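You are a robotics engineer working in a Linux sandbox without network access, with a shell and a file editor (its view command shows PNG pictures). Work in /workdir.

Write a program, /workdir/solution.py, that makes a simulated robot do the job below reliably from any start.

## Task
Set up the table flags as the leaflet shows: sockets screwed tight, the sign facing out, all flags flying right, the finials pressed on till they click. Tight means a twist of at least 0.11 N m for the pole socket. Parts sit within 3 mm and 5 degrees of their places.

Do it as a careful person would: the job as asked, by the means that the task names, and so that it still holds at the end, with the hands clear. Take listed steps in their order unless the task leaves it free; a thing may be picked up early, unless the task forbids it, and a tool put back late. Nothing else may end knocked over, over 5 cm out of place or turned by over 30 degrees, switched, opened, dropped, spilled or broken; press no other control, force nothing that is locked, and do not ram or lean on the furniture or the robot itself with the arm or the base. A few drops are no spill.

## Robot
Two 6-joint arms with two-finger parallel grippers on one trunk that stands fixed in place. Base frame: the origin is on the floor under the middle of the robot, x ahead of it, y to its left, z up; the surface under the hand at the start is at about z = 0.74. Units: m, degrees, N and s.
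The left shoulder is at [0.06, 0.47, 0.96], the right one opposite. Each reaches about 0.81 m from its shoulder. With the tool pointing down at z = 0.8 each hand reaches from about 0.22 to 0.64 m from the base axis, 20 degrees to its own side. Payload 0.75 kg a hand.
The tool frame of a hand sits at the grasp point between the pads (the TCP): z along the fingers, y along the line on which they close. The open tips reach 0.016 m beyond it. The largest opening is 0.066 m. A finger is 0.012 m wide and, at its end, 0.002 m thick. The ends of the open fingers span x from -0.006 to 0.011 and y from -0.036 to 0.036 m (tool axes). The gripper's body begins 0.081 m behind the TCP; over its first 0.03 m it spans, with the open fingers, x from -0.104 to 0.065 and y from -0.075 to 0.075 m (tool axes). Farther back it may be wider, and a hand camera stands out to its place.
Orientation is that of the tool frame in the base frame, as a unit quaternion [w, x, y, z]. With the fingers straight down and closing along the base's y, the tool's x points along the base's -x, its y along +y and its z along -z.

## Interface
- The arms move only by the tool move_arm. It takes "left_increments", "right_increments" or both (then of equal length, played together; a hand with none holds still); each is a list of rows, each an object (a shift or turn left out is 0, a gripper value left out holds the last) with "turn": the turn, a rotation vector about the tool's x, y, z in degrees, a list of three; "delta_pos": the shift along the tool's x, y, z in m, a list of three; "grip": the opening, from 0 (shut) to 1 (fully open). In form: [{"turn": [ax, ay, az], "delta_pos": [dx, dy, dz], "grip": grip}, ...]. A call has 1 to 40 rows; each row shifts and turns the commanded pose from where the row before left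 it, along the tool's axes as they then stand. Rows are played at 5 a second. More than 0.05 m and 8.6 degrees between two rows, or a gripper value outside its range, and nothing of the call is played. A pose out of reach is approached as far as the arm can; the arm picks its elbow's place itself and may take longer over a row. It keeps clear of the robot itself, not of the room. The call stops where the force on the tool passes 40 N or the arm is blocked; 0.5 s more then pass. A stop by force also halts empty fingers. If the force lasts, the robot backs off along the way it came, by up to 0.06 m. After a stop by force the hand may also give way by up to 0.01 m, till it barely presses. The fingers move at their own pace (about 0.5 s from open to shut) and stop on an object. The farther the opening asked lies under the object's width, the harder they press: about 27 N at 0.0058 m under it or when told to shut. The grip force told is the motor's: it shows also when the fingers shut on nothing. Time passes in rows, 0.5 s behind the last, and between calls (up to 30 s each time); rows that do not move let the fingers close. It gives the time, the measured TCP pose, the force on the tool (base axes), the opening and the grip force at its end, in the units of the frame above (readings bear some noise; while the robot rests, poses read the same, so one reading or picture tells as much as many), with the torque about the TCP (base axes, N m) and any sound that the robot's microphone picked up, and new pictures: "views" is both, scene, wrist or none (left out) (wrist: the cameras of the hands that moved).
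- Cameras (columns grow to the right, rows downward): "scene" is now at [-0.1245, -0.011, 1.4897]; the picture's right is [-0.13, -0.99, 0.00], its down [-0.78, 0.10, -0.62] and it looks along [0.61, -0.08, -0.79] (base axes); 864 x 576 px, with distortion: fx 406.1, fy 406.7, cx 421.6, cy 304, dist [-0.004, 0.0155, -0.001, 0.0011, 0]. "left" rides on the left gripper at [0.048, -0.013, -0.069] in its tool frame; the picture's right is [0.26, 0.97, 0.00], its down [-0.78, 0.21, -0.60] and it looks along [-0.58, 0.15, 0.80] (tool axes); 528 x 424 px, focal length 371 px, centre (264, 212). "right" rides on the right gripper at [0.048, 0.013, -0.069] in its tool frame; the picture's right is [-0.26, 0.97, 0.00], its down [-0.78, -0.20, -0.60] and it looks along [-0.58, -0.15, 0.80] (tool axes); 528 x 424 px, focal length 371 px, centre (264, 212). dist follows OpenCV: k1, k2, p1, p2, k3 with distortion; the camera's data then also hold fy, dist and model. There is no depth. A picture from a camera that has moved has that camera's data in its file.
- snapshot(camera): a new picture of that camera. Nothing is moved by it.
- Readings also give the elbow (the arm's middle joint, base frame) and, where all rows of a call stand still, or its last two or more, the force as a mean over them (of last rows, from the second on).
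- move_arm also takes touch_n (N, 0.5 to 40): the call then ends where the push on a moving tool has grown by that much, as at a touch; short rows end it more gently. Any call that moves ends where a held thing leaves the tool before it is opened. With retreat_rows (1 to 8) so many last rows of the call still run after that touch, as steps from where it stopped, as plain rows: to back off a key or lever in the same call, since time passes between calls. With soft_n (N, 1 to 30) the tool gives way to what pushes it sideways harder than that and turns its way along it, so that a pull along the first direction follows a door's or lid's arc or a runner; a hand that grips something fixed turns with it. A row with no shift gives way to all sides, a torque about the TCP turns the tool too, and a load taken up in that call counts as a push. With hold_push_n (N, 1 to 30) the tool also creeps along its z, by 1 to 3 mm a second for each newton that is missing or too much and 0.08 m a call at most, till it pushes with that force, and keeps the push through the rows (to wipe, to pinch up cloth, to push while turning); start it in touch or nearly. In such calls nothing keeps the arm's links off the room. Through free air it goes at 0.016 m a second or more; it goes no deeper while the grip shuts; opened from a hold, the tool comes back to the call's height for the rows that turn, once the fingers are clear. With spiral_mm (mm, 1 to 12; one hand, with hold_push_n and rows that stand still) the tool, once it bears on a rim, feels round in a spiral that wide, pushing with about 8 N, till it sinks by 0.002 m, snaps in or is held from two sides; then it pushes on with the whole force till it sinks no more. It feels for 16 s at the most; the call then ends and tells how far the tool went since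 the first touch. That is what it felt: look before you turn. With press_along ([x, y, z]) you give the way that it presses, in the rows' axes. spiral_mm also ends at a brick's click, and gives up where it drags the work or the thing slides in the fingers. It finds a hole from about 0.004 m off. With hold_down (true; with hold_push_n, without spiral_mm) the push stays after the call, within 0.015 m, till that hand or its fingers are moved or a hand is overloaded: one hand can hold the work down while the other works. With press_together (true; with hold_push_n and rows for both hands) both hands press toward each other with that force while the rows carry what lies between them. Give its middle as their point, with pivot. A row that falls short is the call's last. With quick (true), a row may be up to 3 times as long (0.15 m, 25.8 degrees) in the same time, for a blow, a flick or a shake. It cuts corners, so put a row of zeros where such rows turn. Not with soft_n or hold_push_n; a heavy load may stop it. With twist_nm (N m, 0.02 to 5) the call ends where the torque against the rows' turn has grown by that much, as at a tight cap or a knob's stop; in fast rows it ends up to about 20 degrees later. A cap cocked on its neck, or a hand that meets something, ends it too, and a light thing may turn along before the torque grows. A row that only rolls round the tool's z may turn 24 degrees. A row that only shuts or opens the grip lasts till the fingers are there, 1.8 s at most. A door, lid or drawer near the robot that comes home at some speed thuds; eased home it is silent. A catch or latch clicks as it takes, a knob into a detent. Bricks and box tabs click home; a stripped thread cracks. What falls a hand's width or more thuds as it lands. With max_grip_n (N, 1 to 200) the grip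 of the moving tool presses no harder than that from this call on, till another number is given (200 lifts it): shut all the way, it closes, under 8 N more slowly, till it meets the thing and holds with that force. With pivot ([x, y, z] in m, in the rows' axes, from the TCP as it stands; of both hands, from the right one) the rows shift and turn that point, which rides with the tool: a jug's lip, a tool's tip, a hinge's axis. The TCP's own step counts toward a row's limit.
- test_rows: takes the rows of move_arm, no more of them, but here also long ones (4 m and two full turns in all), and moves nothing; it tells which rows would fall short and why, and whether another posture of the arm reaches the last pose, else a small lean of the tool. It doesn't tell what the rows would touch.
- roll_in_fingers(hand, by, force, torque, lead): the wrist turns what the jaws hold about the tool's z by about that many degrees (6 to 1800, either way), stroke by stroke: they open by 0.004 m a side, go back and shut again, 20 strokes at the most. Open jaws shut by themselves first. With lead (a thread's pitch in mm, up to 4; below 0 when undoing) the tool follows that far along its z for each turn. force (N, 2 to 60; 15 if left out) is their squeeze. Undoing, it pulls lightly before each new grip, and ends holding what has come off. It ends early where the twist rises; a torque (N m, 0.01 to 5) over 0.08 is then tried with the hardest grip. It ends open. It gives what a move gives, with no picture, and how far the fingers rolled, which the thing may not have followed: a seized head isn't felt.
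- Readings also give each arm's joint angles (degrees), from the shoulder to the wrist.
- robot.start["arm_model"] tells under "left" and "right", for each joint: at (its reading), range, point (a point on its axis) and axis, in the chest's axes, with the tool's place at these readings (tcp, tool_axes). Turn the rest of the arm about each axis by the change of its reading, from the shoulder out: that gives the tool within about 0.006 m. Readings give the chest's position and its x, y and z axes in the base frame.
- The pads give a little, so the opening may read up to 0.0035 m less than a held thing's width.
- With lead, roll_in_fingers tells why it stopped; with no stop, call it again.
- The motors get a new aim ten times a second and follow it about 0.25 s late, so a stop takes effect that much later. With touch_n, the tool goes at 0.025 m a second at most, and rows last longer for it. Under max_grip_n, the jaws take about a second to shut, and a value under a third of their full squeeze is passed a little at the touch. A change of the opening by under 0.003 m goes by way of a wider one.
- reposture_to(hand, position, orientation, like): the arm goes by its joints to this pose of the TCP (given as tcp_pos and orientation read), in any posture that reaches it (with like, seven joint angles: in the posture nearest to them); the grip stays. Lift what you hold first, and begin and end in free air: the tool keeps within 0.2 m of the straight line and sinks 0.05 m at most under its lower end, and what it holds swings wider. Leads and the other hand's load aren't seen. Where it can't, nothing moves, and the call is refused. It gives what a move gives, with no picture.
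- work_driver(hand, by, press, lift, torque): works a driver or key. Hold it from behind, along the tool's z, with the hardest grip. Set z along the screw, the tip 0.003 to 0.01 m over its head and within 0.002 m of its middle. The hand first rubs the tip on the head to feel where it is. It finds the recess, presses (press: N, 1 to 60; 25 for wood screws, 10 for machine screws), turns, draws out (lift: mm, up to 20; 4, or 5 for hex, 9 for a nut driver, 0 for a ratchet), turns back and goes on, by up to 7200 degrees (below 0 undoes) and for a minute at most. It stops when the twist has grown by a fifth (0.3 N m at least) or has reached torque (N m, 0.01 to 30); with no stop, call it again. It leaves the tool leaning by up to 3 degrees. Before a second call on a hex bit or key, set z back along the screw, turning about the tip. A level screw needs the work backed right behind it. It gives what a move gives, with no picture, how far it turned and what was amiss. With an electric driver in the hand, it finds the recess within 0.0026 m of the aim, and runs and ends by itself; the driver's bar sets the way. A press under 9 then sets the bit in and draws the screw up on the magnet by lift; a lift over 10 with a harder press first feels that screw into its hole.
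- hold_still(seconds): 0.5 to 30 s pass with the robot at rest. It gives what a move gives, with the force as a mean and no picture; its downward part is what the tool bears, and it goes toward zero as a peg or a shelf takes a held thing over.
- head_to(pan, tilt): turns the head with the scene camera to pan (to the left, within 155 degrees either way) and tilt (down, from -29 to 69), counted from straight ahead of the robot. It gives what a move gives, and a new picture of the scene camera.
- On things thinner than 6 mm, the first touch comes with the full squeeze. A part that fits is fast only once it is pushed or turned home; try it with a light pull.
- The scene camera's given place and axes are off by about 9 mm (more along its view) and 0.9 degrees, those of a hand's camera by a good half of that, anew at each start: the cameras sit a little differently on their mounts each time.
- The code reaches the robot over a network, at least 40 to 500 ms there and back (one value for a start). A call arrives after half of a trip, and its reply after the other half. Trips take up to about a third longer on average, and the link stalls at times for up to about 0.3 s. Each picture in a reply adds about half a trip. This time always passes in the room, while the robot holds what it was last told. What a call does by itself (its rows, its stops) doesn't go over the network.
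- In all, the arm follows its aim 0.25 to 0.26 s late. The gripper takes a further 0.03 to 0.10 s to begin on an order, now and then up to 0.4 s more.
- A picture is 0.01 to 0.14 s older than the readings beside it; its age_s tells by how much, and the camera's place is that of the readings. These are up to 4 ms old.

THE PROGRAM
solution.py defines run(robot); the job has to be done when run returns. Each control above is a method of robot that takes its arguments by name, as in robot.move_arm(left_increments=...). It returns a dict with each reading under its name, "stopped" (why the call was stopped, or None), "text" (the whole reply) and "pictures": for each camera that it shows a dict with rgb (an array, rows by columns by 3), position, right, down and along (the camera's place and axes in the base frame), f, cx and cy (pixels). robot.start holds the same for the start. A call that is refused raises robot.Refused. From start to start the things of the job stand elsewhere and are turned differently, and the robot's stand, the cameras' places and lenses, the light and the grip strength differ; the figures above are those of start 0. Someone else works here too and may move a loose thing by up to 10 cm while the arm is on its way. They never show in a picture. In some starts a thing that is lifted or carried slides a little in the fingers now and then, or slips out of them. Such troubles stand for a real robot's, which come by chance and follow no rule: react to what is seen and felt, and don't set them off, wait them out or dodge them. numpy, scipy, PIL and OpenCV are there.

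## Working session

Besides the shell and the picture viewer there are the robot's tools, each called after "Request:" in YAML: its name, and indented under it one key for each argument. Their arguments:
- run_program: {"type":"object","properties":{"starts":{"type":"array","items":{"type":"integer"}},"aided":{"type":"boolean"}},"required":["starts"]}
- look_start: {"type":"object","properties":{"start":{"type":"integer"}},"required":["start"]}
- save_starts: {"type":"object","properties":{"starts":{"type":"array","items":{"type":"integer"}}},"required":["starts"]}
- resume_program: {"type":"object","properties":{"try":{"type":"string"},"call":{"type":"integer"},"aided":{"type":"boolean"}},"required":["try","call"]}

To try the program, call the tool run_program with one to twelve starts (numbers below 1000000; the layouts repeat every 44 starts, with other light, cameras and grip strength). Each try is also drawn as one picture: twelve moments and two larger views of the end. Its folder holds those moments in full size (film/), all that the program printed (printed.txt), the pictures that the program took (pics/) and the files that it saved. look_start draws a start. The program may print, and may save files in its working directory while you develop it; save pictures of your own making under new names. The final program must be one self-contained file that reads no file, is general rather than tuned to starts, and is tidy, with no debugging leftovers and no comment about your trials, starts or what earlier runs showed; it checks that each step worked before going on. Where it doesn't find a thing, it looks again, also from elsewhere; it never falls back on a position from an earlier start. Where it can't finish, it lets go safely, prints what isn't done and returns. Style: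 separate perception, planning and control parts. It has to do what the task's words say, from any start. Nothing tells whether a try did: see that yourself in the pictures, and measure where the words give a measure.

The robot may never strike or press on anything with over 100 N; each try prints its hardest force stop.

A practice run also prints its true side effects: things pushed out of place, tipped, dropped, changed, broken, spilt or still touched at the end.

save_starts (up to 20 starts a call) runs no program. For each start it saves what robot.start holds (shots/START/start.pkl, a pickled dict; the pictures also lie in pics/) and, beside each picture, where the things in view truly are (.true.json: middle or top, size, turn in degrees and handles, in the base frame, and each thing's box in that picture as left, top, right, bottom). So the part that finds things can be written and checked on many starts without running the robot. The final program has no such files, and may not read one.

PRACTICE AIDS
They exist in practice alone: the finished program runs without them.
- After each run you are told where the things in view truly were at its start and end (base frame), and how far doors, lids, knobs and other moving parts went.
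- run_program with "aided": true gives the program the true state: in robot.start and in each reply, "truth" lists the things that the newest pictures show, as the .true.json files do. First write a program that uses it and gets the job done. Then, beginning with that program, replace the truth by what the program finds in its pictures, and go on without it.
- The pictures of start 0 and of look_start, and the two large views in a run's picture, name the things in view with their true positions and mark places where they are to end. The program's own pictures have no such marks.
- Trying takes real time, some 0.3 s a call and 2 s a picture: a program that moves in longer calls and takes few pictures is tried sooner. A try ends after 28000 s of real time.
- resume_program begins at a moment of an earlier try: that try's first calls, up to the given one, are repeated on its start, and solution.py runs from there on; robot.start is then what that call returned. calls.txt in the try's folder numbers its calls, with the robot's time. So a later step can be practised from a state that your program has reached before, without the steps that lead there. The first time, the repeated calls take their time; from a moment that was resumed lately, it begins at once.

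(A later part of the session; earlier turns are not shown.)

```bash
cd /workdir; cat > tools_list.py <<'E'
import json,sys,pickle
for s in range(48):
    t=json.load(open(f'shots/{s}/pics/000_scene.true.json'))['things']
    d=pickle.load(open(f'shots/{s}/start.pkl','rb'))
    print('---',s,d['left_tcp_pos'],d['right_tcp_pos'],d['head pan, tilt'],d['chest position'])
    by={}
    for x in t: by.setdefault(x['name'],[]).append(x)
    line=''
    for n in sorted(by):
        line+=n+': '+' '.join(f"({x['centre'][0]:.3f},{x['centre'][1]:.3f},{x['centre'][2]:.3f}|{x['yaw']:.0f}{'' if x['tilt']==0 else ' T%d'%x['tilt']})" for x in by[n])+'; '
    print(line)
E
python3 tools_list.py | head -c 29000
```

```text
--- 0 [0.3421, 0.0875, 1.0283] [0.3376, -0.2473, 1.0381] [-7.6, 51.8] [-0.0, 0.0, 0.9599]
ball finial: (0.362,0.061,0.763|-112) (0.289,0.105,0.763|13) (0.355,0.237,0.763|-111); flag board: (0.438,-0.150,0.759|-90); flag plinth: (0.498,-0.150,0.765|-90); flag pole: (0.538,0.080,0.839|-90) (0.538,0.142,0.839|-90) (0.538,0.204,0.839|-90); orange flag: (0.538,-0.468,0.784|-90); pole socket: (0.427,0.060,0.770|111) (0.424,0.126,0.770|178) (0.412,0.210,0.770|-109); purple flag: (0.463,-0.467,0.784|-90); teal flag: (0.388,-0.467,0.784|-90); welcome sign: (0.353,-0.230,0.766|-90); 
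--- 1 [0.3843, 0.2612, 1.0677] [0.338, -0.0993, 1.0436] [-0.2, 52.2] [0.0, 0.0, 0.9602]
ball finial: (0.320,0.239,0.763|-143) (0.384,0.272,0.763|57) (0.444,0.456,0.754|150); flag board: (0.438,0.000,0.759|-90); flag plinth: (0.498,0.000,0.765|-90); flag pole: (0.538,0.230,0.839|-90) (0.538,0.292,0.839|-90) (0.538,0.354,0.839|-90); orange flag: (0.538,-0.318,0.784|-90); pole socket: (0.418,0.176,0.770|7) (0.483,0.319,0.770|34) (0.456,0.404,0.770|-12); purple flag: (0.463,-0.317,0.784|-90); teal flag: (0.388,-0.317,0.784|-90); welcome sign: (0.353,-0.080,0.766|-90); 
--- 2 [0.3432, 0.2878, 1.0991] [0.3509, -0.0179, 1.0077] [11.3, 48.2] [0.0001, -0.0, 0.96]
ball finial: (0.303,0.280,0.763|-90) (0.335,0.314,0.763|-51) (0.335,0.440,0.763|103); flag board: (0.388,0.050,0.759|-90); flag leaflet: (0.712,0.102,0.873|-82); flag plinth: (0.448,0.050,0.765|-90); flag pole: (0.488,0.280,0.839|-90) (0.488,0.342,0.839|-90) (0.488,0.404,0.839|-90); orange flag: (0.488,-0.267,0.784|-90); pole socket: (0.448,0.262,0.770|43) (0.421,0.345,0.770|86) (0.454,0.513,0.761|-141); purple flag: (0.413,-0.267,0.784|-90); teal flag: (0.338,-0.267,0.784|-90); welcome sign: (0.303,-0.030,0.766|-90); 
--- 3 [0.4005, 0.2879, 1.0587] [0.3503, -0.0154, 0.9694] [4.6, 47.0] [0.0002, -0.0, 0.96]
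ball finial: (0.258,0.251,0.754|-144) (0.315,0.396,0.763|81) (0.285,0.440,0.763|33); flag board: (0.438,0.050,0.759|-90); flag leaflet: (0.748,0.148,0.873|-86); flag plinth: (0.498,0.050,0.765|-90); flag pole: (0.538,0.280,0.839|-90) (0.538,0.342,0.839|-90) (0.538,0.404,0.839|-90); orange flag: (0.538,-0.268,0.784|-90); pole socket: (0.449,0.248,0.770|138) (0.436,0.377,0.770|-56) (0.376,0.428,0.770|134); purple flag: (0.463,-0.267,0.784|-90); teal flag: (0.388,-0.267,0.784|-90); welcome sign: (0.353,-0.030,0.766|-90); 
--- 4 [0.3463, 0.2344, 1.0321] [0.3482, -0.0454, 1.0179] [-0.5, 42.7] [0.0001, 0.0002, 0.9598]
ball finial: (0.318,0.272,0.763|146) (0.378,0.321,0.763|-50) (0.407,0.424,0.748|169 T87); flag board: (0.438,0.000,0.759|-90); flag leaflet: (0.731,0.031,0.873|-95); flag plinth: (0.498,0.000,0.765|-90); flag pole: (0.538,0.230,0.839|-90) (0.538,0.292,0.839|-90) (0.538,0.354,0.839|-90); orange flag: (0.538,-0.318,0.784|-90); pole socket: (0.433,0.230,0.770|-90) (0.446,0.306,0.770|-95) (0.536,0.446,0.761|-114); purple flag: (0.463,-0.317,0.784|-90); teal flag: (0.388,-0.317,0.784|-90); welcome sign: (0.353,-0.080,0.766|-90); 
--- 5 [0.3433, 0.081, 0.971] [0.3139, -0.1642, 1.0441] [-0.5, 48.4] [-0.0, -0.0001, 0.96]
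ball finial: (0.338,0.118,0.763|35) (0.333,0.173,0.763|-149) (0.423,0.205,0.763|104); flag board: (0.488,-0.150,0.759|-90); flag plinth: (0.548,-0.150,0.765|-90); flag pole: (0.588,0.080,0.839|-90) (0.588,0.142,0.839|-90) (0.588,0.204,0.839|-90); orange flag: (0.588,-0.467,0.784|-90); pole socket: (0.462,0.026,0.770|10) (0.483,0.142,0.770|-90) (0.509,0.238,0.770|175); purple flag: (0.513,-0.467,0.784|-90); teal flag: (0.438,-0.467,0.784|-90); welcome sign: (0.403,-0.230,0.766|-90); 
--- 6 [0.3537, 0.2234, 1.0508] [0.3245, -0.139, 1.0553] [6.8, 43.7] [0.0001, -0.0001, 0.9599]
ball finial: (0.330,0.169,0.763|132) (0.443,0.232,0.763|-23) (0.434,0.290,0.763|32); flag board: (0.488,-0.050,0.759|-90); flag plinth: (0.548,-0.050,0.765|-90); flag pole: (0.588,0.180,0.839|-90) (0.588,0.242,0.839|-90) (0.588,0.304,0.839|-90); orange flag: (0.588,-0.368,0.784|-90); pole socket: (0.461,0.188,0.770|39) (0.503,0.263,0.770|42) (0.519,0.317,0.770|-113); purple flag: (0.513,-0.368,0.784|-90); teal flag: (0.438,-0.367,0.784|-90); welcome sign: (0.403,-0.130,0.766|-90); 
--- 7 [0.3386, 0.2465, 1.0729] [0.2827, -0.0582, 1.0631] [-10.9, 60.1] [-0.0001, 0.0001, 0.9599]
ball finial: (0.299,0.206,0.763|-172) (0.253,0.255,0.763|-18) (0.264,0.334,0.763|109); flag board: (0.388,0.000,0.759|-90); flag plinth: (0.448,0.000,0.765|-90); flag pole: (0.488,0.230,0.839|-90) (0.488,0.292,0.839|-90) (0.488,0.354,0.839|-90); orange flag: (0.488,-0.317,0.784|-90); pole socket: (0.389,0.208,0.770|-34) (0.429,0.273,0.770|-104) (0.354,0.387,0.770|-91); purple flag: (0.413,-0.317,0.784|-90); teal flag: (0.338,-0.317,0.784|-90); welcome sign: (0.303,-0.080,0.766|-90); 
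--- 8 [0.3912, 0.2241, 1.0017] [0.3397, -0.0925, 1.0203] [-1.6, 40.9] [0.0001, 0.0001, 0.9601]
ball finial: (0.404,0.183,0.763|113) (0.414,0.267,0.763|-156) (0.485,0.373,0.751|17 T113); flag board: (0.538,-0.050,0.759|-90); flag plinth: (0.598,-0.050,0.765|-90); flag pole: (0.638,0.180,0.839|-90) (0.638,0.242,0.839|-90) (0.638,0.304,0.839|-90); orange flag: (0.638,-0.368,0.784|-90); pole socket: (0.572,0.159,0.770|84) (0.512,0.234,0.770|-36) (0.563,0.285,0.770|-105); purple flag: (0.563,-0.368,0.784|-90); teal flag: (0.488,-0.367,0.784|-90); welcome sign: (0.453,-0.130,0.766|-90); 
--- 9 [0.3744, 0.1854, 0.9988] [0.3095, -0.1716, 1.0804] [-12.6, 48.8] [-0.0, 0.0, 0.9598]
ball finial: (0.283,0.109,0.763|61) (0.295,0.219,0.763|-136) (0.329,0.279,0.763|-41); flag board: (0.388,-0.100,0.759|-90); flag plinth: (0.448,-0.100,0.765|-90); flag pole: (0.488,0.130,0.839|-90) (0.488,0.192,0.839|-90) (0.488,0.254,0.839|-90); orange flag: (0.488,-0.417,0.784|-90); pole socket: (0.356,0.112,0.770|-70) (0.437,0.163,0.770|-61) (0.455,0.307,0.770|-43); purple flag: (0.413,-0.417,0.784|-90); teal flag: (0.338,-0.417,0.784|-90); welcome sign: (0.303,-0.180,0.766|-90); 
--- 10 [0.4385, 0.276, 0.9963] [0.2851, -0.0399, 1.0411] [14.6, 56.9] [-0.0002, -0.0, 0.9601]
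ball finial: (0.225,0.253,0.763|40) (0.217,0.309,0.763|5) (0.289,0.346,0.763|-107); flag board: (0.338,0.000,0.759|-90); flag leaflet: (0.659,-0.048,0.873|-101); flag plinth: (0.398,0.000,0.765|-90); flag pole: (0.438,0.230,0.839|-90) (0.438,0.292,0.839|-90) (0.438,0.354,0.839|-90); orange flag: (0.438,-0.317,0.784|-90); pole socket: (0.309,0.194,0.770|95) (0.390,0.323,0.770|72) (0.379,0.398,0.770|121); purple flag: (0.363,-0.317,0.784|-90); teal flag: (0.288,-0.317,0.784|-90); welcome sign: (0.253,-0.080,0.766|-90); 
--- 11 [0.3452, 0.6915, 0.9708] [0.3241, -0.1418, 1.0596] [-21.4, 60.4] [0.0001, -0.0002, 0.9599]
ball finial: (0.422,0.064,0.763|-79) (0.412,0.128,0.763|92) (0.518,0.325,0.754|-179); flag board: (0.438,-0.150,0.759|-90); flag plinth: (0.498,-0.150,0.765|-90); flag pole: (0.538,0.080,0.839|-90) (0.538,0.142,0.839|-90) (0.538,0.204,0.839|-90); orange flag: (0.538,-0.467,0.784|-90); pole socket: (0.491,0.113,0.770|-32) (0.497,0.168,0.770|-126) (0.537,0.256,0.770|94); purple flag: (0.463,-0.467,0.784|-90); teal flag: (0.388,-0.467,0.784|-90); welcome sign: (0.353,-0.230,0.766|-90); 
--- 12 [0.3005, 0.1877, 1.0897] [0.3358, -0.106, 1.0001] [-6.0, 42.2] [0.0001, -0.0001, 0.96]
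ball finial: (0.384,0.150,0.763|-35) (0.347,0.224,0.763|-7) (0.296,0.283,0.763|-77); flag board: (0.438,-0.050,0.759|-90); flag leaflet: (0.758,-0.102,0.873|-83); flag plinth: (0.498,-0.050,0.765|-90); flag pole: (0.538,0.180,0.839|-90) (0.538,0.242,0.839|-90) (0.538,0.304,0.839|-90); orange flag: (0.538,-0.368,0.784|-90); pole socket: (0.498,0.196,0.770|77) (0.493,0.251,0.770|-61) (0.470,0.325,0.770|93); purple flag: (0.463,-0.367,0.784|-90); teal flag: (0.388,-0.367,0.784|-90); welcome sign: (0.353,-0.130,0.766|-90); 
--- 13 [0.3382, 0.1025, 0.9715] [0.3558, -0.2184, 1.0488] [-14.8, 57.0] [-0.0002, -0.0, 0.9597]
ball finial: (0.399,0.026,0.763|-106) (0.386,0.151,0.763|8) (0.318,0.192,0.763|168); flag board: (0.438,-0.150,0.759|-90); flag leaflet: (0.741,-0.045,0.873|-92); flag plinth: (0.498,-0.150,0.765|-90); flag pole: (0.538,0.080,0.839|-90) (0.538,0.142,0.839|-90) (0.538,0.204,0.839|-90); orange flag: (0.538,-0.468,0.784|-90); pole socket: (0.498,0.047,0.770|-31) (0.445,0.128,0.770|-166) (0.492,0.258,0.770|-37); purple flag: (0.463,-0.467,0.784|-90); teal flag: (0.388,-0.467,0.784|-90); welcome sign: (0.353,-0.230,0.766|-90); 
--- 14 [0.3458, 0.2356, 1.0394] [0.3479, -0.0519, 0.9702] [5.0, 55.3] [-0.0001, 0.0, 0.96]
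ball finial: (0.421,0.270,0.763|-90) (0.357,0.306,0.763|-103) (0.367,0.369,0.763|-75); flag board: (0.488,0.000,0.759|-90); flag plinth: (0.548,0.000,0.765|-90); flag pole: (0.588,0.230,0.839|-90) (0.588,0.292,0.839|-90) (0.588,0.354,0.839|-90); orange flag: (0.588,-0.317,0.784|-90); pole socket: (0.536,0.233,0.770|-148) (0.554,0.301,0.770|-178) (0.541,0.391,0.770|48); purple flag: (0.513,-0.317,0.784|-90); teal flag: (0.438,-0.317,0.784|-90); welcome sign: (0.403,-0.080,0.766|-90); 
--- 15 [0.3846, 0.2629, 1.0574] [0.3426, -0.0811, 1.002] [4.8, 51.1] [-0.0001, -0.0002, 0.9599]
ball finial: (0.322,0.162,0.763|-4) (0.270,0.276,0.763|151) (0.245,0.349,0.763|-15); flag board: (0.388,-0.050,0.759|-90); flag leaflet: (0.710,0.006,0.873|-97); flag plinth: (0.448,-0.050,0.765|-90); flag pole: (0.488,0.180,0.839|-90) (0.488,0.242,0.839|-90) (0.488,0.304,0.839|-90); orange flag: (0.488,-0.367,0.784|-90); pole socket: (0.435,0.168,0.770|-60) (0.368,0.230,0.770|14) (0.439,0.345,0.770|29); purple flag: (0.413,-0.367,0.784|-90); teal flag: (0.338,-0.367,0.784|-90); welcome sign: (0.303,-0.130,0.766|-90); 
--- 16 [0.2848, 0.0539, 1.0521] [0.2919, -0.2002, 1.0987] [-12.0, 48.0] [-0.0001, -0.0, 0.9599]
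ball finial: (0.295,0.072,0.763|-25) (0.297,0.159,0.763|138) (0.369,0.179,0.763|163); flag board: (0.438,-0.150,0.759|-90); flag plinth: (0.498,-0.150,0.765|-90); flag pole: (0.538,0.080,0.839|-90) (0.538,0.142,0.839|-90) (0.538,0.204,0.839|-90); orange flag: (0.538,-0.468,0.784|-90); pole socket: (0.436,0.052,0.770|-113) (0.471,0.148,0.770|21) (0.455,0.304,0.752|-7 T97); purple flag: (0.463,-0.467,0.784|-90); teal flag: (0.388,-0.467,0.784|-90); welcome sign: (0.353,-0.230,0.766|-90); 
--- 17 [0.3387, 0.0984, 1.0081] [0.3505, -0.2275, 1.0456] [-5.2, 54.9] [-0.0002, 0.0001, 0.96]
ball finial: (0.319,0.107,0.763|-4) (0.352,0.189,0.763|28) (0.269,0.224,0.754|-84); flag board: (0.438,-0.150,0.759|-90); flag leaflet: (0.718,-0.083,0.873|-90); flag plinth: (0.498,-0.150,0.765|-90); flag pole: (0.538,0.080,0.839|-90) (0.538,0.142,0.839|-90) (0.538,0.204,0.839|-90); orange flag: (0.538,-0.468,0.784|-90); pole socket: (0.459,0.076,0.770|-166) (0.457,0.127,0.770|-128) (0.456,0.237,0.770|-73); purple flag: (0.463,-0.467,0.784|-90); teal flag: (0.388,-0.467,0.784|-90); welcome sign: (0.353,-0.230,0.766|-90); 
--- 18 [0.3523, 0.2261, 1.0767] [0.3425, -0.0795, 0.9707] [9.0, 47.5] [0.0, 0.0002, 0.96]
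ball finial: (0.296,0.193,0.763|161) (0.280,0.280,0.763|-147) (0.257,0.408,0.763|-14); flag board: (0.388,0.000,0.759|-90); flag leaflet: (0.691,0.037,0.873|-91); flag plinth: (0.448,0.000,0.765|-90); flag pole: (0.488,0.230,0.839|-90) (0.488,0.292,0.839|-90) (0.488,0.354,0.839|-90); orange flag: (0.488,-0.317,0.784|-90); pole socket: (0.383,0.230,0.770|-90) (0.423,0.373,0.770|-170) (0.383,0.465,0.761|161); purple flag: (0.413,-0.317,0.784|-90); teal flag: (0.338,-0.317,0.784|-90); welcome sign: (0.303,-0.080,0.766|-90); 
--- 19 [0.2759, 0.0892, 1.0701] [0.3045, -0.1808, 1.0751] [2.7, 40.7] [-0.0, 0.0001, 0.96]
ball finial: (0.294,0.108,0.763|-108) (0.321,0.180,0.763|-33) (0.294,0.253,0.763|-172); flag board: (0.438,-0.100,0.759|-90); flag plinth: (0.498,-0.100,0.765|-90); flag pole: (0.538,0.130,0.839|-90) (0.538,0.192,0.839|-90) (0.538,0.254,0.839|-90); orange flag: (0.538,-0.418,0.784|-90); pole socket: (0.486,0.114,0.770|81) (0.468,0.207,0.770|154) (0.418,0.228,0.770|47); purple flag: (0.463,-0.417,0.784|-90); teal flag: (0.388,-0.417,0.784|-90); welcome sign: (0.353,-0.180,0.766|-90); 
--- 20 [0.3785, 0.2681, 1.0107] [0.3459, -0.0647, 0.9703] [-0.1, 59.8] [0.0002, -0.0002, 0.96]
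ball finial: (0.397,0.195,0.763|-71) (0.400,0.259,0.763|-25) (0.265,0.336,0.754|48); flag board: (0.438,0.000,0.759|-90); flag leaflet: (0.762,-0.015,0.873|-80); flag plinth: (0.498,0.000,0.765|-90); flag pole: (0.538,0.230,0.839|-90) (0.538,0.292,0.839|-90) (0.538,0.354,0.839|-90); orange flag: (0.538,-0.317,0.784|-90); pole socket: (0.447,0.198,0.770|-146) (0.464,0.247,0.770|-64) (0.438,0.461,0.761|108); purple flag: (0.463,-0.317,0.784|-90); teal flag: (0.388,-0.317,0.784|-90); welcome sign: (0.353,-0.080,0.766|-90); 
--- 21 [0.3351, 0.1123, 1.0152] [0.3643, -0.2042, 1.0086] [-13.6, 64.4] [-0.0001, 0.0001, 0.96]
ball finial: (0.249,0.061,0.763|-61) (0.251,0.190,0.763|140) (0.305,0.302,0.754|155); flag board: (0.388,-0.150,0.759|-90); flag leaflet: (0.671,-0.169,0.873|-90); flag plinth: (0.448,-0.150,0.765|-90); flag pole: (0.488,0.080,0.839|-90) (0.488,0.142,0.839|-90) (0.488,0.204,0.839|-90); orange flag: (0.488,-0.467,0.784|-90); pole socket: (0.368,0.062,0.770|76) (0.429,0.159,0.770|38) (0.369,0.247,0.770|155); purple flag: (0.413,-0.467,0.784|-90); teal flag: (0.338,-0.467,0.784|-90); welcome sign: (0.303,-0.230,0.766|-90); 
--- 22 [0.3152, 0.1619, 1.0383] [0.3424, -0.0826, 1.0393] [-6.9, 45.9] [0.0001, 0.0001, 0.9599]
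ball finial: (0.353,0.180,0.763|-90) (0.324,0.223,0.763|-34) (0.423,0.405,0.754|127); flag board: (0.438,-0.050,0.759|-90); flag plinth: (0.498,-0.050,0.765|-90); flag pole: (0.538,0.180,0.839|-90) (0.538,0.242,0.839|-90) (0.538,0.304,0.839|-90); orange flag: (0.538,-0.367,0.784|-90); pole socket: (0.501,0.199,0.770|-179) (0.435,0.254,0.770|-63) (0.391,0.353,0.770|172); purple flag: (0.463,-0.367,0.784|-90); teal flag: (0.388,-0.367,0.784|-90); welcome sign: (0.353,-0.130,0.766|-90); 
--- 23 [0.3768, 0.3755, 1.0785] [0.3453, -0.0635, 0.9703] [-2.9, 61.0] [-0.0002, 0.0002, 0.96]
ball finial: (0.214,0.200,0.754|10) (0.309,0.318,0.763|167) (0.342,0.424,0.763|-146); flag board: (0.388,0.050,0.759|-90); flag leaflet: (0.713,0.090,0.873|-83); flag plinth: (0.448,0.050,0.765|-90); flag pole: (0.488,0.280,0.839|-90) (0.488,0.342,0.839|-90) (0.488,0.404,0.839|-90); orange flag: (0.488,-0.267,0.784|-90); pole socket: (0.383,0.280,0.770|-90) (0.391,0.327,0.770|-57) (0.419,0.375,0.770|-22); purple flag: (0.413,-0.267,0.784|-90); teal flag: (0.338,-0.267,0.784|-90); welcome sign: (0.303,-0.030,0.766|-90); 
--- 24 [0.3496, 0.23, 1.0173] [0.3903, -0.1452, 0.9709] [-8.7, 53.0] [-0.0, 0.0, 0.96]
ball finial: (0.411,0.138,0.763|59) (0.305,0.241,0.754|-47) (0.365,0.404,0.754|64); flag board: (0.488,-0.050,0.759|-90); flag leaflet: (0.788,-0.021,0.873|-96); flag plinth: (0.548,-0.050,0.765|-90); flag pole: (0.588,0.180,0.839|-90) (0.588,0.242,0.839|-90) (0.588,0.304,0.839|-90); orange flag: (0.588,-0.368,0.784|-90); pole socket: (0.499,0.187,0.770|-128) (0.481,0.234,0.770|-177) (0.442,0.306,0.770|-86); purple flag: (0.513,-0.368,0.784|-90); teal flag: (0.438,-0.367,0.784|-90); welcome sign: (0.403,-0.130,0.766|-90); 
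--- 25 [0.3407, 0.0934, 1.0233] [0.3605, -0.2121, 1.0533] [-11.1, 60.7] [-0.0, 0.0001, 0.9599]
ball finial: (0.297,0.075,0.763|26) (0.330,0.204,0.763|75) (0.238,0.237,0.763|-160); flag board: (0.388,-0.100,0.759|-90); flag leaflet: (0.691,-0.148,0.873|-94); flag plinth: (0.448,-0.100,0.765|-90); flag pole: (0.488,0.130,0.839|-90) (0.488,0.192,0.839|-90) (0.488,0.254,0.839|-90); orange flag: (0.488,-0.417,0.784|-90); pole socket: (0.427,0.087,0.770|-5) (0.379,0.125,0.770|100) (0.394,0.284,0.770|-45); purple flag: (0.413,-0.417,0.784|-90); teal flag: (0.338,-0.417,0.784|-90); welcome sign: (0.303,-0.180,0.766|-90); 
--- 26 [0.4001, 0.2919, 1.0642] [0.3459, -0.0607, 0.97] [8.0, 44.0] [0.0001, 0.0001, 0.96]
ball finial: (0.341,0.238,0.763|33) (0.305,0.297,0.763|140) (0.328,0.385,0.763|-169); flag board: (0.438,0.050,0.759|-90); flag leaflet: (0.760,0.044,0.873|-82); flag plinth: (0.498,0.050,0.765|-90); flag pole: (0.538,0.280,0.839|-90) (0.538,0.342,0.839|-90) (0.538,0.404,0.839|-90); orange flag: (0.538,-0.267,0.784|-90); pole socket: (0.456,0.244,0.770|45) (0.485,0.328,0.770|33) (0.423,0.498,0.752|2 T97); purple flag: (0.463,-0.267,0.784|-90); teal flag: (0.388,-0.267,0.784|-90); welcome sign: (0.353,-0.030,0.766|-90); 
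--- 27 [0.3478, 0.2314, 1.0257] [0.3414, -0.0867, 1.0001] [7.1, 38.2] [0.0, 0.0, 0.96]
ball finial: (0.427,0.255,0.763|-155) (0.358,0.283,0.763|-113) (0.391,0.336,0.763|102); flag board: (0.488,0.000,0.759|-90); flag plinth: (0.548,0.000,0.765|-90); flag pole: (0.588,0.230,0.839|-90) (0.588,0.292,0.839|-90) (0.588,0.354,0.839|-90); orange flag: (0.588,-0.318,0.784|-90); pole socket: (0.498,0.247,0.770|86) (0.549,0.306,0.770|-123) (0.404,0.435,0.761|105); purple flag: (0.513,-0.318,0.784|-90); teal flag: (0.438,-0.317,0.784|-90); welcome sign: (0.403,-0.080,0.766|-90); 
--- 28 [0.2977, 0.1924, 1.0875] [0.3243, -0.1392, 1.0139] [2.2, 51.7] [-0.0001, 0.0001, 0.9601]
ball finial: (0.371,0.160,0.763|-2) (0.391,0.289,0.763|-58) (0.375,0.327,0.763|89); flag board: (0.438,-0.050,0.759|-90); flag plinth: (0.498,-0.050,0.765|-90); flag pole: (0.538,0.180,0.839|-90) (0.538,0.242,0.839|-90) (0.538,0.304,0.839|-90); orange flag: (0.538,-0.368,0.784|-90); pole socket: (0.457,0.155,0.770|167) (0.463,0.266,0.770|155) (0.501,0.353,0.770|27); purple flag: (0.463,-0.367,0.784|-90); teal flag: (0.388,-0.367,0.784|-90); welcome sign: (0.353,-0.130,0.766|-90); 
--- 29 [0.3067, 0.1769, 1.0806] [0.343, -0.0769, 0.9707] [-1.5, 53.4] [-0.0001, 0.0, 0.96]
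ball finial: (0.432,0.193,0.763|-46) (0.362,0.288,0.763|-2) (0.392,0.424,0.748|-176 T88); flag board: (0.488,0.000,0.759|-90); flag plinth: (0.548,0.000,0.765|-90); flag pole: (0.588,0.230,0.839|-90) (0.588,0.292,0.839|-90) (0.588,0.354,0.839|-90); orange flag: (0.588,-0.318,0.784|-90); pole socket: (0.498,0.231,0.770|-143) (0.546,0.303,0.770|79) (0.451,0.405,0.770|-25); purple flag: (0.513,-0.318,0.784|-90); teal flag: (0.438,-0.317,0.784|-90); welcome sign: (0.403,-0.080,0.766|-90); 
--- 30 [0.3757, 0.1819, 0.996] [0.3364, -0.1049, 0.9715] [-11.8, 42.3] [-0.0, 0.0001, 0.9599]
ball finial: (0.323,0.144,0.763|-176) (0.389,0.229,0.763|78) (0.378,0.311,0.763|-109); flag board: (0.438,-0.050,0.759|-90); flag leaflet: (0.733,-0.138,0.873|-85); flag plinth: (0.498,-0.050,0.765|-90); flag pole: (0.538,0.180,0.839|-90) (0.538,0.242,0.839|-90) (0.538,0.304,0.839|-90); orange flag: (0.538,-0.367,0.784|-90); pole socket: (0.495,0.189,0.770|118) (0.446,0.239,0.770|93) (0.403,0.407,0.761|-92); purple flag: (0.463,-0.367,0.784|-90); teal flag: (0.388,-0.367,0.784|-90); welcome sign: (0.353,-0.130,0.766|-90); 
--- 31 [0.3718, 0.1907, 1.0238] [0.3748, -0.1831, 1.0063] [-0.6, 48.2] [-0.0001, 0.0, 0.9601]
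ball finial: (0.364,0.101,0.763|154) (0.263,0.239,0.748|86 T86) (0.327,0.288,0.763|57); flag board: (0.438,-0.100,0.759|-90); flag leaflet: (0.757,-0.071,0.873|-89); flag plinth: (0.498,-0.100,0.765|-90); flag pole: (0.538,0.130,0.839|-90) (0.538,0.192,0.839|-90) (0.538,0.254,0.839|-90); orange flag: (0.538,-0.418,0.784|-90); pole socket: (0.411,0.112,0.770|147) (0.458,0.183,0.770|93) (0.471,0.261,0.770|-102); purple flag: (0.463,-0.417,0.784|-90); teal flag: (0.388,-0.417,0.784|-90); welcome sign: (0.353,-0.180,0.766|-90); 
--- 32 [0.3396, 0.0984, 1.0418] [0.3124, -0.1669, 1.0692] [-3.4, 45.7] [0.0, 0.0, 0.9599]
ball finial: (0.340,0.169,0.763|54) (0.300,0.199,0.763|139) (0.287,0.246,0.763|91); flag board: (0.438,-0.100,0.759|-90); flag plinth: (0.498,-0.100,0.765|-90); flag pole: (0.538,0.130,0.839|-90) (0.538,0.192,0.839|-90) (0.538,0.254,0.839|-90); orange flag: (0.538,-0.418,0.784|-90); pole socket: (0.486,0.108,0.770|-180) (0.415,0.205,0.770|-139) (0.395,0.285,0.770|-116); purple flag: (0.463,-0.417,0.784|-90); teal flag: (0.388,-0.417,0.784|-90); welcome sign: (0.353,-0.180,0.766|-90); 
--- 33 [0.3146, 0.1626, 1.0873] [0.3397, -0.0926, 0.9925] [-12.8, 48.7] [0.0001, -0.0001, 0.9598]
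ball finial: (0.412,0.255,0.763|147) (0.403,0.292,0.763|-90) (0.348,0.314,0.763|-58); flag board: (0.488,0.000,0.759|-90); flag plinth: (0.548,0.000,0.765|-90); flag pole: (0.588,0.230,0.839|-90) (0.588,0.292,0.839|-90) (0.588,0.354,0.839|-90); orange flag: (0.588,-0.317,0.784|-90); pole socket: (0.529,0.188,0.770|-1) (0.518,0.276,0.770|31) (0.436,0.333,0.770|-45); purple flag: (0.513,-0.317,0.784|-90); teal flag: (0.438,-0.317,0.784|-90); welcome sign: (0.403,-0.080,0.766|-90); 
--- 34 [0.3466, 0.2347, 1.0887] [0.3368, -0.1033, 0.9713] [-5.2, 52.3] [0.0001, -0.0001, 0.9602]
ball finial: (0.359,0.197,0.763|-15) (0.302,0.318,0.763|-149) (0.335,0.387,0.763|75); flag board: (0.438,0.000,0.759|-90); flag leaflet: (0.760,-0.025,0.873|-100); flag plinth: (0.498,0.000,0.765|-90); flag pole: (0.538,0.230,0.839|-90) (0.538,0.292,0.839|-90) (0.538,0.354,0.839|-90); orange flag: (0.538,-0.318,0.784|-90); pole socket: (0.419,0.223,0.770|76) (0.485,0.281,0.770|85) (0.399,0.446,0.761|-51); purple flag: (0.463,-0.317,0.784|-90); teal flag: (0.388,-0.317,0.784|-90); welcome sign: (0.353,-0.080,0.766|-90); 
--- 35 [0.3384, 0.1015, 1.0262] [0.2593, -0.1292, 1.0919] [-3.6, 51.1] [-0.0, 0.0001, 0.96]
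ball finial: (0.294,0.090,0.763|-29) (0.334,0.181,0.763|151) (0.265,0.271,0.763|54); flag board: (0.388,-0.100,0.759|-90); flag plinth: (0.448,-0.100,0.765|-90); flag pole: (0.488,0.130,0.839|-90) (0.488,0.192,0.839|-90) (0.488,0.254,0.839|-90); orange flag: (0.488,-0.417,0.784|-90); pole socket: (0.367,0.113,0.770|-95) (0.450,0.174,0.770|-114) (0.444,0.276,0.770|-144); purple flag: (0.413,-0.417,0.784|-90); teal flag: (0.338,-0.417,0.784|-90); welcome sign: (0.303,-0.180,0.766|-90); 
--- 36 [0.3294, 0.1282, 1.011] [0.377, -0.178, 0.9993] [-6.3, 45.1] [-0.0001, 0.0, 0.96]
ball finial: (0.245,0.130,0.763|176) (0.319,0.218,0.763|14) (0.313,0.319,0.754|-138); flag board: (0.388,-0.100,0.759|-90); flag leaflet: (0.710,-0.096,0.873|-92); flag plinth: (0.448,-0.100,0.765|-90); flag pole: (0.488,0.130,0.839|-90) (0.488,0.192,0.839|-90) (0.488,0.254,0.839|-90); orange flag: (0.488,-0.417,0.784|-90); pole socket: (0.383,0.130,0.770|-90) (0.445,0.159,0.770|-99) (0.366,0.328,0.761|-62); purple flag: (0.413,-0.417,0.784|-90); teal flag: (0.338,-0.417,0.784|-90); welcome sign: (0.303,-0.180,0.766|-90); 
--- 37 [0.2612, 0.1263, 1.0954] [0.3358, -0.1047, 0.9716] [3.3, 52.7] [-0.0001, -0.0003, 0.96]
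ball finial: (0.394,0.210,0.763|43) (0.322,0.232,0.763|12) (0.326,0.331,0.763|92); flag board: (0.438,-0.050,0.759|-90); flag leaflet: (0.761,-0.030,0.873|-92); flag plinth: (0.498,-0.050,0.765|-90); flag pole: (0.538,0.180,0.839|-90) (0.538,0.242,0.839|-90) (0.538,0.304,0.839|-90); orange flag: (0.538,-0.368,0.784|-90); pole socket: (0.433,0.180,0.770|-90) (0.474,0.264,0.770|121) (0.458,0.359,0.770|120); purple flag: (0.463,-0.367,0.784|-90); teal flag: (0.388,-0.367,0.784|-90); welcome sign: (0.353,-0.130,0.766|-90); 
--- 38 [0.3683, 0.26, 0.9958] [0.3495, -0.0331, 0.9694] [-0.4, 53.0] [0.0, 0.0002, 0.9598]
ball finial: (0.392,0.299,0.763|119) (0.314,0.389,0.763|-109) (0.321,0.425,0.763|92); flag board: (0.438,0.050,0.759|-90); flag leaflet: (0.733,0.090,0.873|-92); flag plinth: (0.498,0.050,0.765|-90); flag pole: (0.538,0.280,0.839|-90) (0.538,0.342,0.839|-90) (0.538,0.404,0.839|-90); orange flag: (0.538,-0.267,0.784|-90); pole socket: (0.471,0.272,0.770|127) (0.476,0.353,0.770|120) (0.379,0.509,0.761|25); purple flag: (0.463,-0.267,0.784|-90); teal flag: (0.388,-0.267,0.784|-90); welcome sign: (0.353,-0.030,0.766|-90); 
--- 39 [0.3433, 0.2389, 1.0839] [0.3472, -0.058, 0.991] [-12.3, 53.7] [-0.0001, 0.0, 0.96]
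ball finial: (0.374,0.212,0.763|-58) (0.373,0.314,0.763|163) (0.364,0.381,0.763|-17); flag board: (0.488,0.000,0.759|-90); flag plinth: (0.548,0.000,0.765|-90); flag pole: (0.588,0.230,0.839|-90) (0.588,0.292,0.839|-90) (0.588,0.354,0.839|-90); orange flag: (0.588,-0.318,0.784|-90); pole socket: (0.523,0.237,0.770|-78) (0.483,0.292,0.770|-90) (0.473,0.400,0.770|-25); purple flag: (0.513,-0.318,0.784|-90); teal flag: (0.438,-0.317,0.784|-90); welcome sign: (0.403,-0.080,0.766|-90); 
--- 40 [0.3451, 0.2367, 1.0474] [0.2847, -0.0412, 1.0476] [-0.7, 42.9] [-0.0, -0.0002, 0.96]
ball finial: (0.352,0.220,0.763|-4) (0.437,0.292,0.763|22) (0.422,0.424,0.748|-3 T86); flag board: (0.488,0.000,0.759|-90); flag plinth: (0.548,0.000,0.765|-90); flag pole: (0.588,0.230,0.839|-90) (0.588,0.292,0.839|-90) (0.588,0.354,0.839|-90); orange flag: (0.588,-0.318,0.784|-90); pole socket: (0.497,0.207,0.770|-67) (0.542,0.324,0.770|-141) (0.503,0.468,0.761|65); purple flag: (0.513,-0.318,0.784|-90); teal flag: (0.438,-0.317,0.784|-90); welcome sign: (0.403,-0.080,0.766|-90); 
--- 41 [0.387, 0.1565, 0.9714] [0.3374, -0.1005, 0.9921] [-3.4, 45.4] [0.0, -0.0001, 0.9599]
ball finial: (0.285,0.214,0.763|170) (0.267,0.284,0.751|-37 T116) (0.404,0.307,0.763|-143); flag board: (0.438,-0.050,0.759|-90); flag leaflet: (0.755,-0.032,0.873|-82); flag plinth: (0.498,-0.050,0.765|-90); flag pole: (0.538,0.180,0.839|-90) (0.538,0.242,0.839|-90) (0.538,0.304,0.839|-90); orange flag: (0.538,-0.368,0.784|-90); pole socket: (0.449,0.146,0.770|-25) (0.458,0.244,0.770|-24) (0.516,0.410,0.761|145); purple flag: (0.463,-0.367,0.784|-90); teal flag: (0.388,-0.367,0.784|-90); welcome sign: (0.353,-0.130,0.766|-90); 
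--- 42 [0.3059, 0.1789, 1.0701] [0.2757, -0.0867, 1.0492] [2.7, 52.1] [-0.0001, -0.0, 0.9601]
ball finial: (0.364,0.120,0.748|91 T88) (0.380,0.205,0.763|-90) (0.469,0.338,0.763|141); flag board: (0.538,-0.050,0.759|-90); flag plinth: (0.598,-0.050,0.765|-90); flag pole: (0.638,0.180,0.839|-90) (0.638,0.242,0.839|-90) (0.638,0.304,0.839|-90); orange flag: (0.638,-0.368,0.784|-90); pole socket: (0.509,0.137,0.770|156) (0.533,0.242,0.770|-90) (0.517,0.291,0.770|-18); purple flag: (0.563,-0.368,0.784|-90); teal flag: (0.488,-0.367,0.784|-90); welcome sign: (0.453,-0.130,0.766|-90); 
--- 43 [0.3249, 0.1405, 0.9926] [0.3171, -0.1562, 1.0594] [-12.6, 49.6] [-0.0, -0.0001, 0.96]
ball finial: (0.444,0.170,0.763|127) (0.315,0.220,0.751|-39 T114) (0.467,0.399,0.754|68); flag board: (0.488,-0.100,0.759|-90); flag plinth: (0.548,-0.100,0.765|-90); flag pole: (0.588,0.130,0.839|-90) (0.588,0.192,0.839|-90) (0.588,0.254,0.839|-90); orange flag: (0.588,-0.418,0.784|-90); pole socket: (0.527,0.150,0.770|-91) (0.483,0.192,0.770|-90) (0.485,0.291,0.770|-149); purple flag: (0.513,-0.418,0.784|-90); teal flag: (0.438,-0.417,0.784|-90); welcome sign: (0.403,-0.180,0.766|-90); 
--- 44 [0.2785, 0.0791, 1.0539] [0.435, -0.3092, 1.0138] [-4.5, 41.6] [-0.0001, -0.0001, 0.9602]
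ball finial: (0.362,0.061,0.763|-112) (0.289,0.105,0.763|13) (0.355,0.237,0.763|-111); flag board: (0.438,-0.150,0.759|-90); flag leaflet: (0.764,-0.150,0.873|-79); flag plinth: (0.498,-0.150,0.765|-90); flag pole: (0.538,0.080,0.839|-90) (0.538,0.142,0.839|-90) (0.538,0.204,0.839|-90); orange flag: (0.538,-0.468,0.784|-90); pole socket: (0.427,0.060,0.770|111) (0.424,0.126,0.770|178) (0.412,0.210,0.770|-109); purple flag: (0.463,-0.467,0.784|-90); teal flag: (0.388,-0.467,0.784|-90); welcome sign: (0.353,-0.230,0.766|-90); 
--- 45 [0.3307, 0.256, 1.0711] [0.3417, -0.0854, 1.0029] [7.9, 38.2] [0.0001, -0.0, 0.9599]
ball finial: (0.320,0.239,0.763|-143) (0.384,0.272,0.763|57) (0.444,0.456,0.754|150); flag board: (0.438,0.000,0.759|-90); flag leaflet: (0.739,0.021,0.873|-83); flag plinth: (0.498,0.000,0.765|-90); flag pole: (0.538,0.230,0.839|-90) (0.538,0.292,0.839|-90) (0.538,0.354,0.839|-90); orange flag: (0.538,-0.317,0.784|-90); pole socket: (0.418,0.176,0.770|7) (0.483,0.319,0.770|34) (0.456,0.404,0.770|-12); purple flag: (0.463,-0.317,0.784|-90); teal flag: (0.388,-0.317,0.784|-90); welcome sign: (0.353,-0.080,0.766|-90); 
--- 46 [0.3566, 0.3774, 1.0181] [0.3505, 0.0059, 0.9689] [1.7, 54.8] [0.0001, -0.0, 0.9598]
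ball finial: (0.303,0.280,0.763|-90) (0.335,0.314,0.763|-51) (0.335,0.440,0.763|103); flag board: (0.388,0.050,0.759|-90); flag leaflet: (0.712,0.102,0.873|-82); flag plinth: (0.448,0.050,0.765|-90); flag pole: (0.488,0.280,0.839|-90) (0.488,0.342,0.839|-90) (0.488,0.404,0.839|-90); orange flag: (0.488,-0.267,0.784|-90); pole socket: (0.448,0.262,0.770|43) (0.421,0.345,0.770|86) (0.454,0.513,0.761|-141); purple flag: (0.413,-0.267,0.784|-90); teal flag: (0.338,-0.267,0.784|-90); welcome sign: (0.303,-0.030,0.766|-90); 
--- 47 [0.3677, 0.3535, 0.9983] [0.3476, -0.0492, 0.9698] [-3.8, 54.5] [-0.0001, -0.0001, 0.9599]
ball finial: (0.258,0.251,0.754|-144) (0.315,0.396,0.763|81) (0.285,0.440,0.763|33); flag board: (0.438,0.050,0.759|-90); flag plinth: (0.498,0.050,0.765|-90); flag pole: (0.538,0.280,0.839|-90) (0.538,0.342,0.839|-90) (0.538,0.404,0.839|-90); orange flag: (0.538,-0.268,0.784|-90); pole socket: (0.449,0.248,0.770|138) (0.436,0.377,0.770|-56) (0.376,0.428,0.770|134); purple flag: (0.463,-0.267,0.784|-90); teal flag: (0.388,-0.267,0.784|-90); welcome sign: (0.353,-0.030,0.766|-90); 
```

```bash
cd /workdir; mkdir -p v; python3 -c "
from PIL import Image
im=Image.open('shots/3/pics/000_scene.png'); print(im.size)
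im.save('v/a.png')
im=Image.open('shots/20/pics/000_scene.png')
import json
for s in (2,3,20,26,34,37):
    t=json.load(open(f'shots/{s}/pics/000_scene.true.json'))['things']
    print(s,[x for x in t if 'leaf' in x['name']])
"

```

```text
(864, 576)
2 [{'name': 'flag leaflet', 'centre': [0.712, 0.102, 0.873], 'size': [0.42, 0.193, 0.265], 'yaw': -82.0, 'tilt': 0, 'foot_top_z': [0.74, 1.005], 'box': [367, 181, 524, 293]}]
3 [{'name': 'flag leaflet', 'centre': [0.748, 0.148, 0.873], 'size': [0.42, 0.193, 0.265], 'yaw': -86.0, 'tilt': 0, 'foot_top_z': [0.74, 1.005], 'box': [319, 171, 473, 284]}]
20 [{'name': 'flag leaflet', 'centre': [0.762, -0.015, 0.873], 'size': [0.42, 0.193, 0.265], 'yaw': -80.0, 'tilt': 0, 'foot_top_z': [0.74, 1.005], 'box': [321, 32, 513, 193]}]
26 [{'name': 'flag leaflet', 'centre': [0.76, 0.044, 0.873], 'size': [0.42, 0.193, 0.265], 'yaw': -82.0, 'tilt': 0, 'foot_top_z': [0.74, 1.005], 'box': [371, 181, 553, 313]}]
34 [{'name': 'flag leaflet', 'centre': [0.76, -0.025, 0.873], 'size': [0.42, 0.193, 0.265], 'yaw': -100.0, 'tilt': 0, 'foot_top_z': [0.74, 1.005], 'box': [330, 127, 490, 249]}]
37 [{'name': 'flag leaflet', 'centre': [0.761, -0.03, 0.873], 'size': [0.42, 0.193, 0.265], 'yaw': -92.0, 'tilt': 0, 'foot_top_z': [0.74, 1.005], 'box': [364, 88, 560, 233]}]
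```

View /workdir/shots/26/pics/000_scene.png

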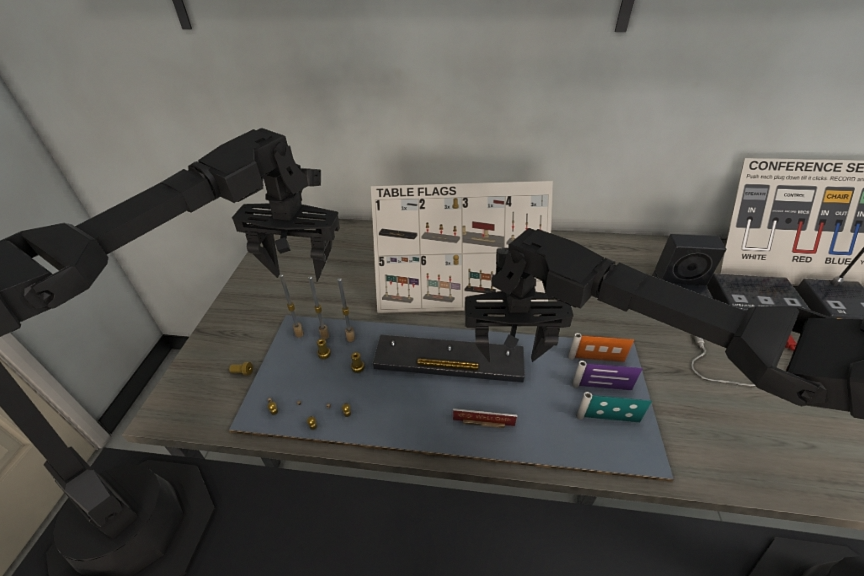

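```bash
cd /workdir; cat > base.py <<'E'
import numpy as np, time
from scipy.spatial.transform import Rotation as Rot
np.set_printoptions(precision=4, suppress=True, linewidth=160)
def q2R(q): return Rot.from_quat([q[1],q[2],q[3],q[0]]).as_matrix()
def R2q(R):
    x,y,z,w=Rot.from_matrix(R).as_quat(); return [float(w),float(x),float(y),float(z)]
DOWN=np.diag([-1.,1.,-1.])
def Rz(a): return Rot.from_euler('z',a,degrees=True).as_matrix()
def Ry(a): return Rot.from_euler('y',a,degrees=True).as_matrix()
def Rx(a): return Rot.from_euler('x',a,degrees=True).as_matrix()
def ori(yaw=0,pitch=0,roll=0): return Rz(yaw)@Ry(-pitch)@DOWN@Rz(roll)
class Arm:
    def __init__(s,robot,side):
        s.robot=robot; s.side=side; s.last=robot.start
        s.p,s.R=s.read()
    def read(s,r=None):
        r=r or s.last
        return np.array(r[s.side+'_tcp_pos']),q2R(r[s.side+'_orientation'])
    def rows(s,p,R,step=0.04,ang=8.0,grip=None):
        p=np.array(p,float)
        rv=Rot.from_matrix(s.R.T@R).as_rotvec()
        n=int(max(1,np.ceil(np.linalg.norm(p-s.p)/step),np.ceil(np.degrees(np.linalg.norm(rv))/ang)))
        out=[];Rc=s.R.copy();d=(p-s.p)/n
        for i in range(n):
            row={'delta_pos':(Rc.T@d).tolist(),'turn':np.degrees(rv/n).tolist()}
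            if grip is not None: row['grip']=grip
            out.append(row);Rc=Rc@Rot.from_rotvec(rv/n).as_matrix()
        s.p=p;s.R=R
        return out
    def go(s,p,R=None,step=0.04,ang=8.0,grip=None,**kw):
        rows=s.rows(p,s.R if R is None else R,step,ang,grip)
        while len(rows)>40:
            s.send(rows[:40]); rows=rows[40:]
        return s.send(rows,**kw)
    def send(s,rows,**kw):
        r=s.robot.move_arm(**{s.side+'_increments':rows},**kw); s.last=r
        s.report(); return r
    def report(s):
        r=s.last;p,R=s.read()
        print(s.side,'t',r['time_s'],'cmd',s.p,'err',(p-s.p)*1000,'rot',np.degrees(Rot.from_matrix(R@s.R.T).as_rotvec()).round(1),'F',r[s.side+'_ft_force'],'T',r[s.side+'_ft_torque'],'op',r[s.side+'_opening'],r[s.side+'_finger_force'],'J',r[s.side+'_joint angles'],r['stopped'])
E
cat > solution.py <<'E'
import sys; sys.path.insert(0,'/workdir')
from base import *
def run(robot):
    L=Arm(robot,'left');R=Arm(robot,'right')
    print([t for t in robot.start['truth']])
    r=L.go([0.35,0.35,1.05],ori(0))
    print(r['text'])
    for y in (0.12,0.03,-0.06):
        r=R.go([0.58,y,0.96],ori(0,15),views='wrist')
    print(r['text']); print(r.keys())
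    r=R.go([0.62,-0.06,0.88],ori(0,15),views='wrist')
    r=R.go([0.62,0.1,0.88],ori(0,15),views='wrist')
    r=R.go([0.5,0.05,0.86],ori(0,0),views='wrist')
    r=R.go([0.46,0.05,0.83],ori(0,0),views='wrist')
    r=R.go([0.33,-0.03,0.83],ori(0,0),views='wrist')
    r=R.go([0.33,-0.1,0.9],ori(0,0))
    r=R.go([0.36,-0.22,0.87],ori(0,0),views='wrist')
    r=L.go([0.42,0.28,0.86],ori(0),views='wrist')
    r=L.go([0.32,0.28,0.83],ori(0),views='wrist')
    r=L.go([0.32,0.35,1.0],ori(0))
    r=R.go([0.3,-0.4,1.0],ori(0,0),views='both')
    print(r['truth'])
E
```

```text
(no output)
```

Request:
run_program:
  starts: [26]
  aided: true

```text
start 26: the program ran to its end; ended at 21 s after 15 calls; force stops 0; side effects: none; picture: runs/005_start26/film.png
truly, at the start (base frame, m): flag pole middle [0.538, 0.28, 0.839], turned -90.0 degrees; teal flag middle [0.388, -0.267, 0.784], turned -90.0 degrees; flag pole middle [0.538, 0.342, 0.839], turned -90.0 degrees; orange flag middle [0.538, -0.267, 0.784], turned -90.0 degrees; flag pole middle [0.538, 0.404, 0.839], turned -90.0 degrees; purple flag middle [0.463, -0.267, 0.784], turned -90.0 degrees; welcome sign middle [0.353, -0.03, 0.766], turned -90.0 degrees; pole socket middle [0.456, 0.244, 0.77], turned 45.0 degrees; ball finial middle [0.341, 0.238, 0.763], turned 33.0 degrees; pole socket middle [0.485, 0.328, 0.77], turned 33.0 degrees; ball finial middle [0.305, 0.297, 0.763], turned 140.0 degrees; pole socket middle [0.423, 0.498, 0.752], turned 2.0 degrees; ball finial middle [0.328, 0.385, 0.763], turned -169.0 degrees; flag board middle [0.438, 0.05, 0.759], turned -90.0 degrees; flag plinth middle [0.498, 0.05, 0.765], turned -90.0 degrees; flag leaflet middle [0.76, 0.044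, 0.873], turned -82.0 degrees
truly, at the end (base frame, m): flag pole middle [0.538, 0.28, 0.839], turned -90.0 degrees; teal flag middle [0.388, -0.267, 0.784], turned -90.0 degrees; flag pole middle [0.538, 0.342, 0.839], turned -90.0 degrees; orange flag middle [0.538, -0.267, 0.784], turned -90.0 degrees; flag pole middle [0.538, 0.404, 0.839], turned -90.0 degrees; purple flag middle [0.463, -0.267, 0.784], turned -90.0 degrees; welcome sign middle [0.353, -0.03, 0.766], turned -90.0 degrees; pole socket middle [0.456, 0.244, 0.77], turned 45.0 degrees; ball finial middle [0.341, 0.238, 0.763], turned 33.0 degrees; pole socket middle [0.485, 0.328, 0.77], turned 33.0 degrees; ball finial middle [0.305, 0.297, 0.763], turned 140.0 degrees; pole socket middle [0.423, 0.498, 0.752], turned 2.0 degrees; ball finial middle [0.328, 0.385, 0.763], turned -169.0 degrees; flag board middle [0.438, 0.05, 0.759], turned -90.0 degrees; flag plinth middle [0.498, 0.05, 0.765], turned -90.0 degrees
18.7 cmd [0.32 0.35 1.  ] err [-1.8 -1.  -5.6] rot [0.3 0.5 0. ] F [-1.1, -0.5, -4.4] T [0.03, -0.05, 0.06] op 0.066 0.1 J [25.1, -12.0, 0.0, 115.8, 0.0, 76.8, 25.1] None
right t 20.4 cmd [ 0.3 -0.4  1. ] err [-158.2 -131.1   62.9] rot [ 0.9 11.4  0.3] F [-2.7, 1.0, -5.7] T [0.02, -0.11, -0.1] op 0.0659 0.0 J [-27.9, -42.9, 0.0, 125.6, -4.8, 107.8, -29.3] None
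[{'name': 'flag pole', 'centre': [0.538, 0.28, 0.839], 'size': [0.014, 0.014, 0.18], 'yaw': -90.0, 'tilt': 0, 'foot_top_z': [0.749, 0.929]}, {'name': 'teal flag', 'centre': [0.388, -0.267, 0.784], 'size': [0.119, 0.014, 0.07], 'yaw': -90.0, 'tilt': 0, 'foot_top_z': [0.749, 0.819]}, {'name': 'flag pole', 'centre': [0.538, 0.342, 0.839], 'size': [0.014, 0.014, 0.18], 'yaw': -90.0, 'tilt': 0, 'foot_top_z': [0.749, 0.929]}, {'name': 'orange flag', 'centre': [0.538, -0.267, 0.784], 'size': [0.119, 0.014, 0.07], 'yaw': -90.0, 'tilt': 0, 'foot_top_z': [0.749, 0.819]}, {'name': 'flag pole', 'centre': [0.538, 0.404, 0.839], 'size': [0.014, 0.014, 0.18], 'yaw': -90.0, 'tilt': 0, 'foot_top_z': [0.749, 0.929]}, {'name': 'purple flag', 'centre': [0.463, -0.267, 0.784], 'size': [0.119, 0.014, 0.07], 'yaw': -90.0, 'tilt': 0, 'foot_top_z': [0.749, 0.819]}, {'name': 'welcome sign', 'centre': [0.353, -0.03, 0.766], 'size': [0.12, 0.004, 0.034], 'yaw': -90.0, 'tilt': 0, 'foot_top_z': [0.749, 0.783]}, {'name': 'pole socket', 'centre': [0.456, 0.244, 0.77], 'size': [0.028, 0.027, 0.042], 'yaw': 45.0, 'tilt': 0, 'foot_top_z': [0.749, 0.791]}, {'name': 'ball finial', 'centre': [0.341, 0.238, 0.763], 'size': [0.017, 0.017, 0.029], 'yaw': 33.0, 'tilt': 0, 'foot_top_z': [0.749, 0.778]}, {'name': 'pole socket', 'centre': [0.485, 0.328, 0.77], 'size': [0.028, 0.027, 0.042], 'yaw': 33.0, 'tilt': 0, 'foot_top_z': [0.749, 0.791]}, {'name': 'ball finial', 'centre': [0.305, 0.297, 0.763], 'size': [0.017, 0.017, 0.029], 'yaw': 140.0, 'tilt': 0, 'foot_top_z': [0.749, 0.778]}, {'name': 'pole socket', 'centre': [0.423, 0.498, 0.752], 'size': [0.028, 0.027, 0.042], 'yaw': 2.0, 'tilt': 97, 'foot_top_z': [0.736, 0.768]}, {'name': 'ball finial', 'centre': [0.328, 0.385, 0.763], 'size': [0.017, 0.017, 0.029], 'yaw':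 -169.0, 'tilt': 0, 'foot_top_z': [0.749, 0.778]}, {'name': 'flag board', 'centre': [0.438, 0.05, 0.759], 'size': [0.82, 0.32, 0.039], 'yaw': -90.0, 'tilt': 0, 'foot_top_z': [0.74, 0.779]}, {'name': 'flag plinth', 'centre': [0.498, 0.05, 0.765], 'size': [0.32, 0.085, 0.032], 'yaw': -90.0, 'tilt': 0, 'foot_top_z': [0.749, 0.781]}]
```

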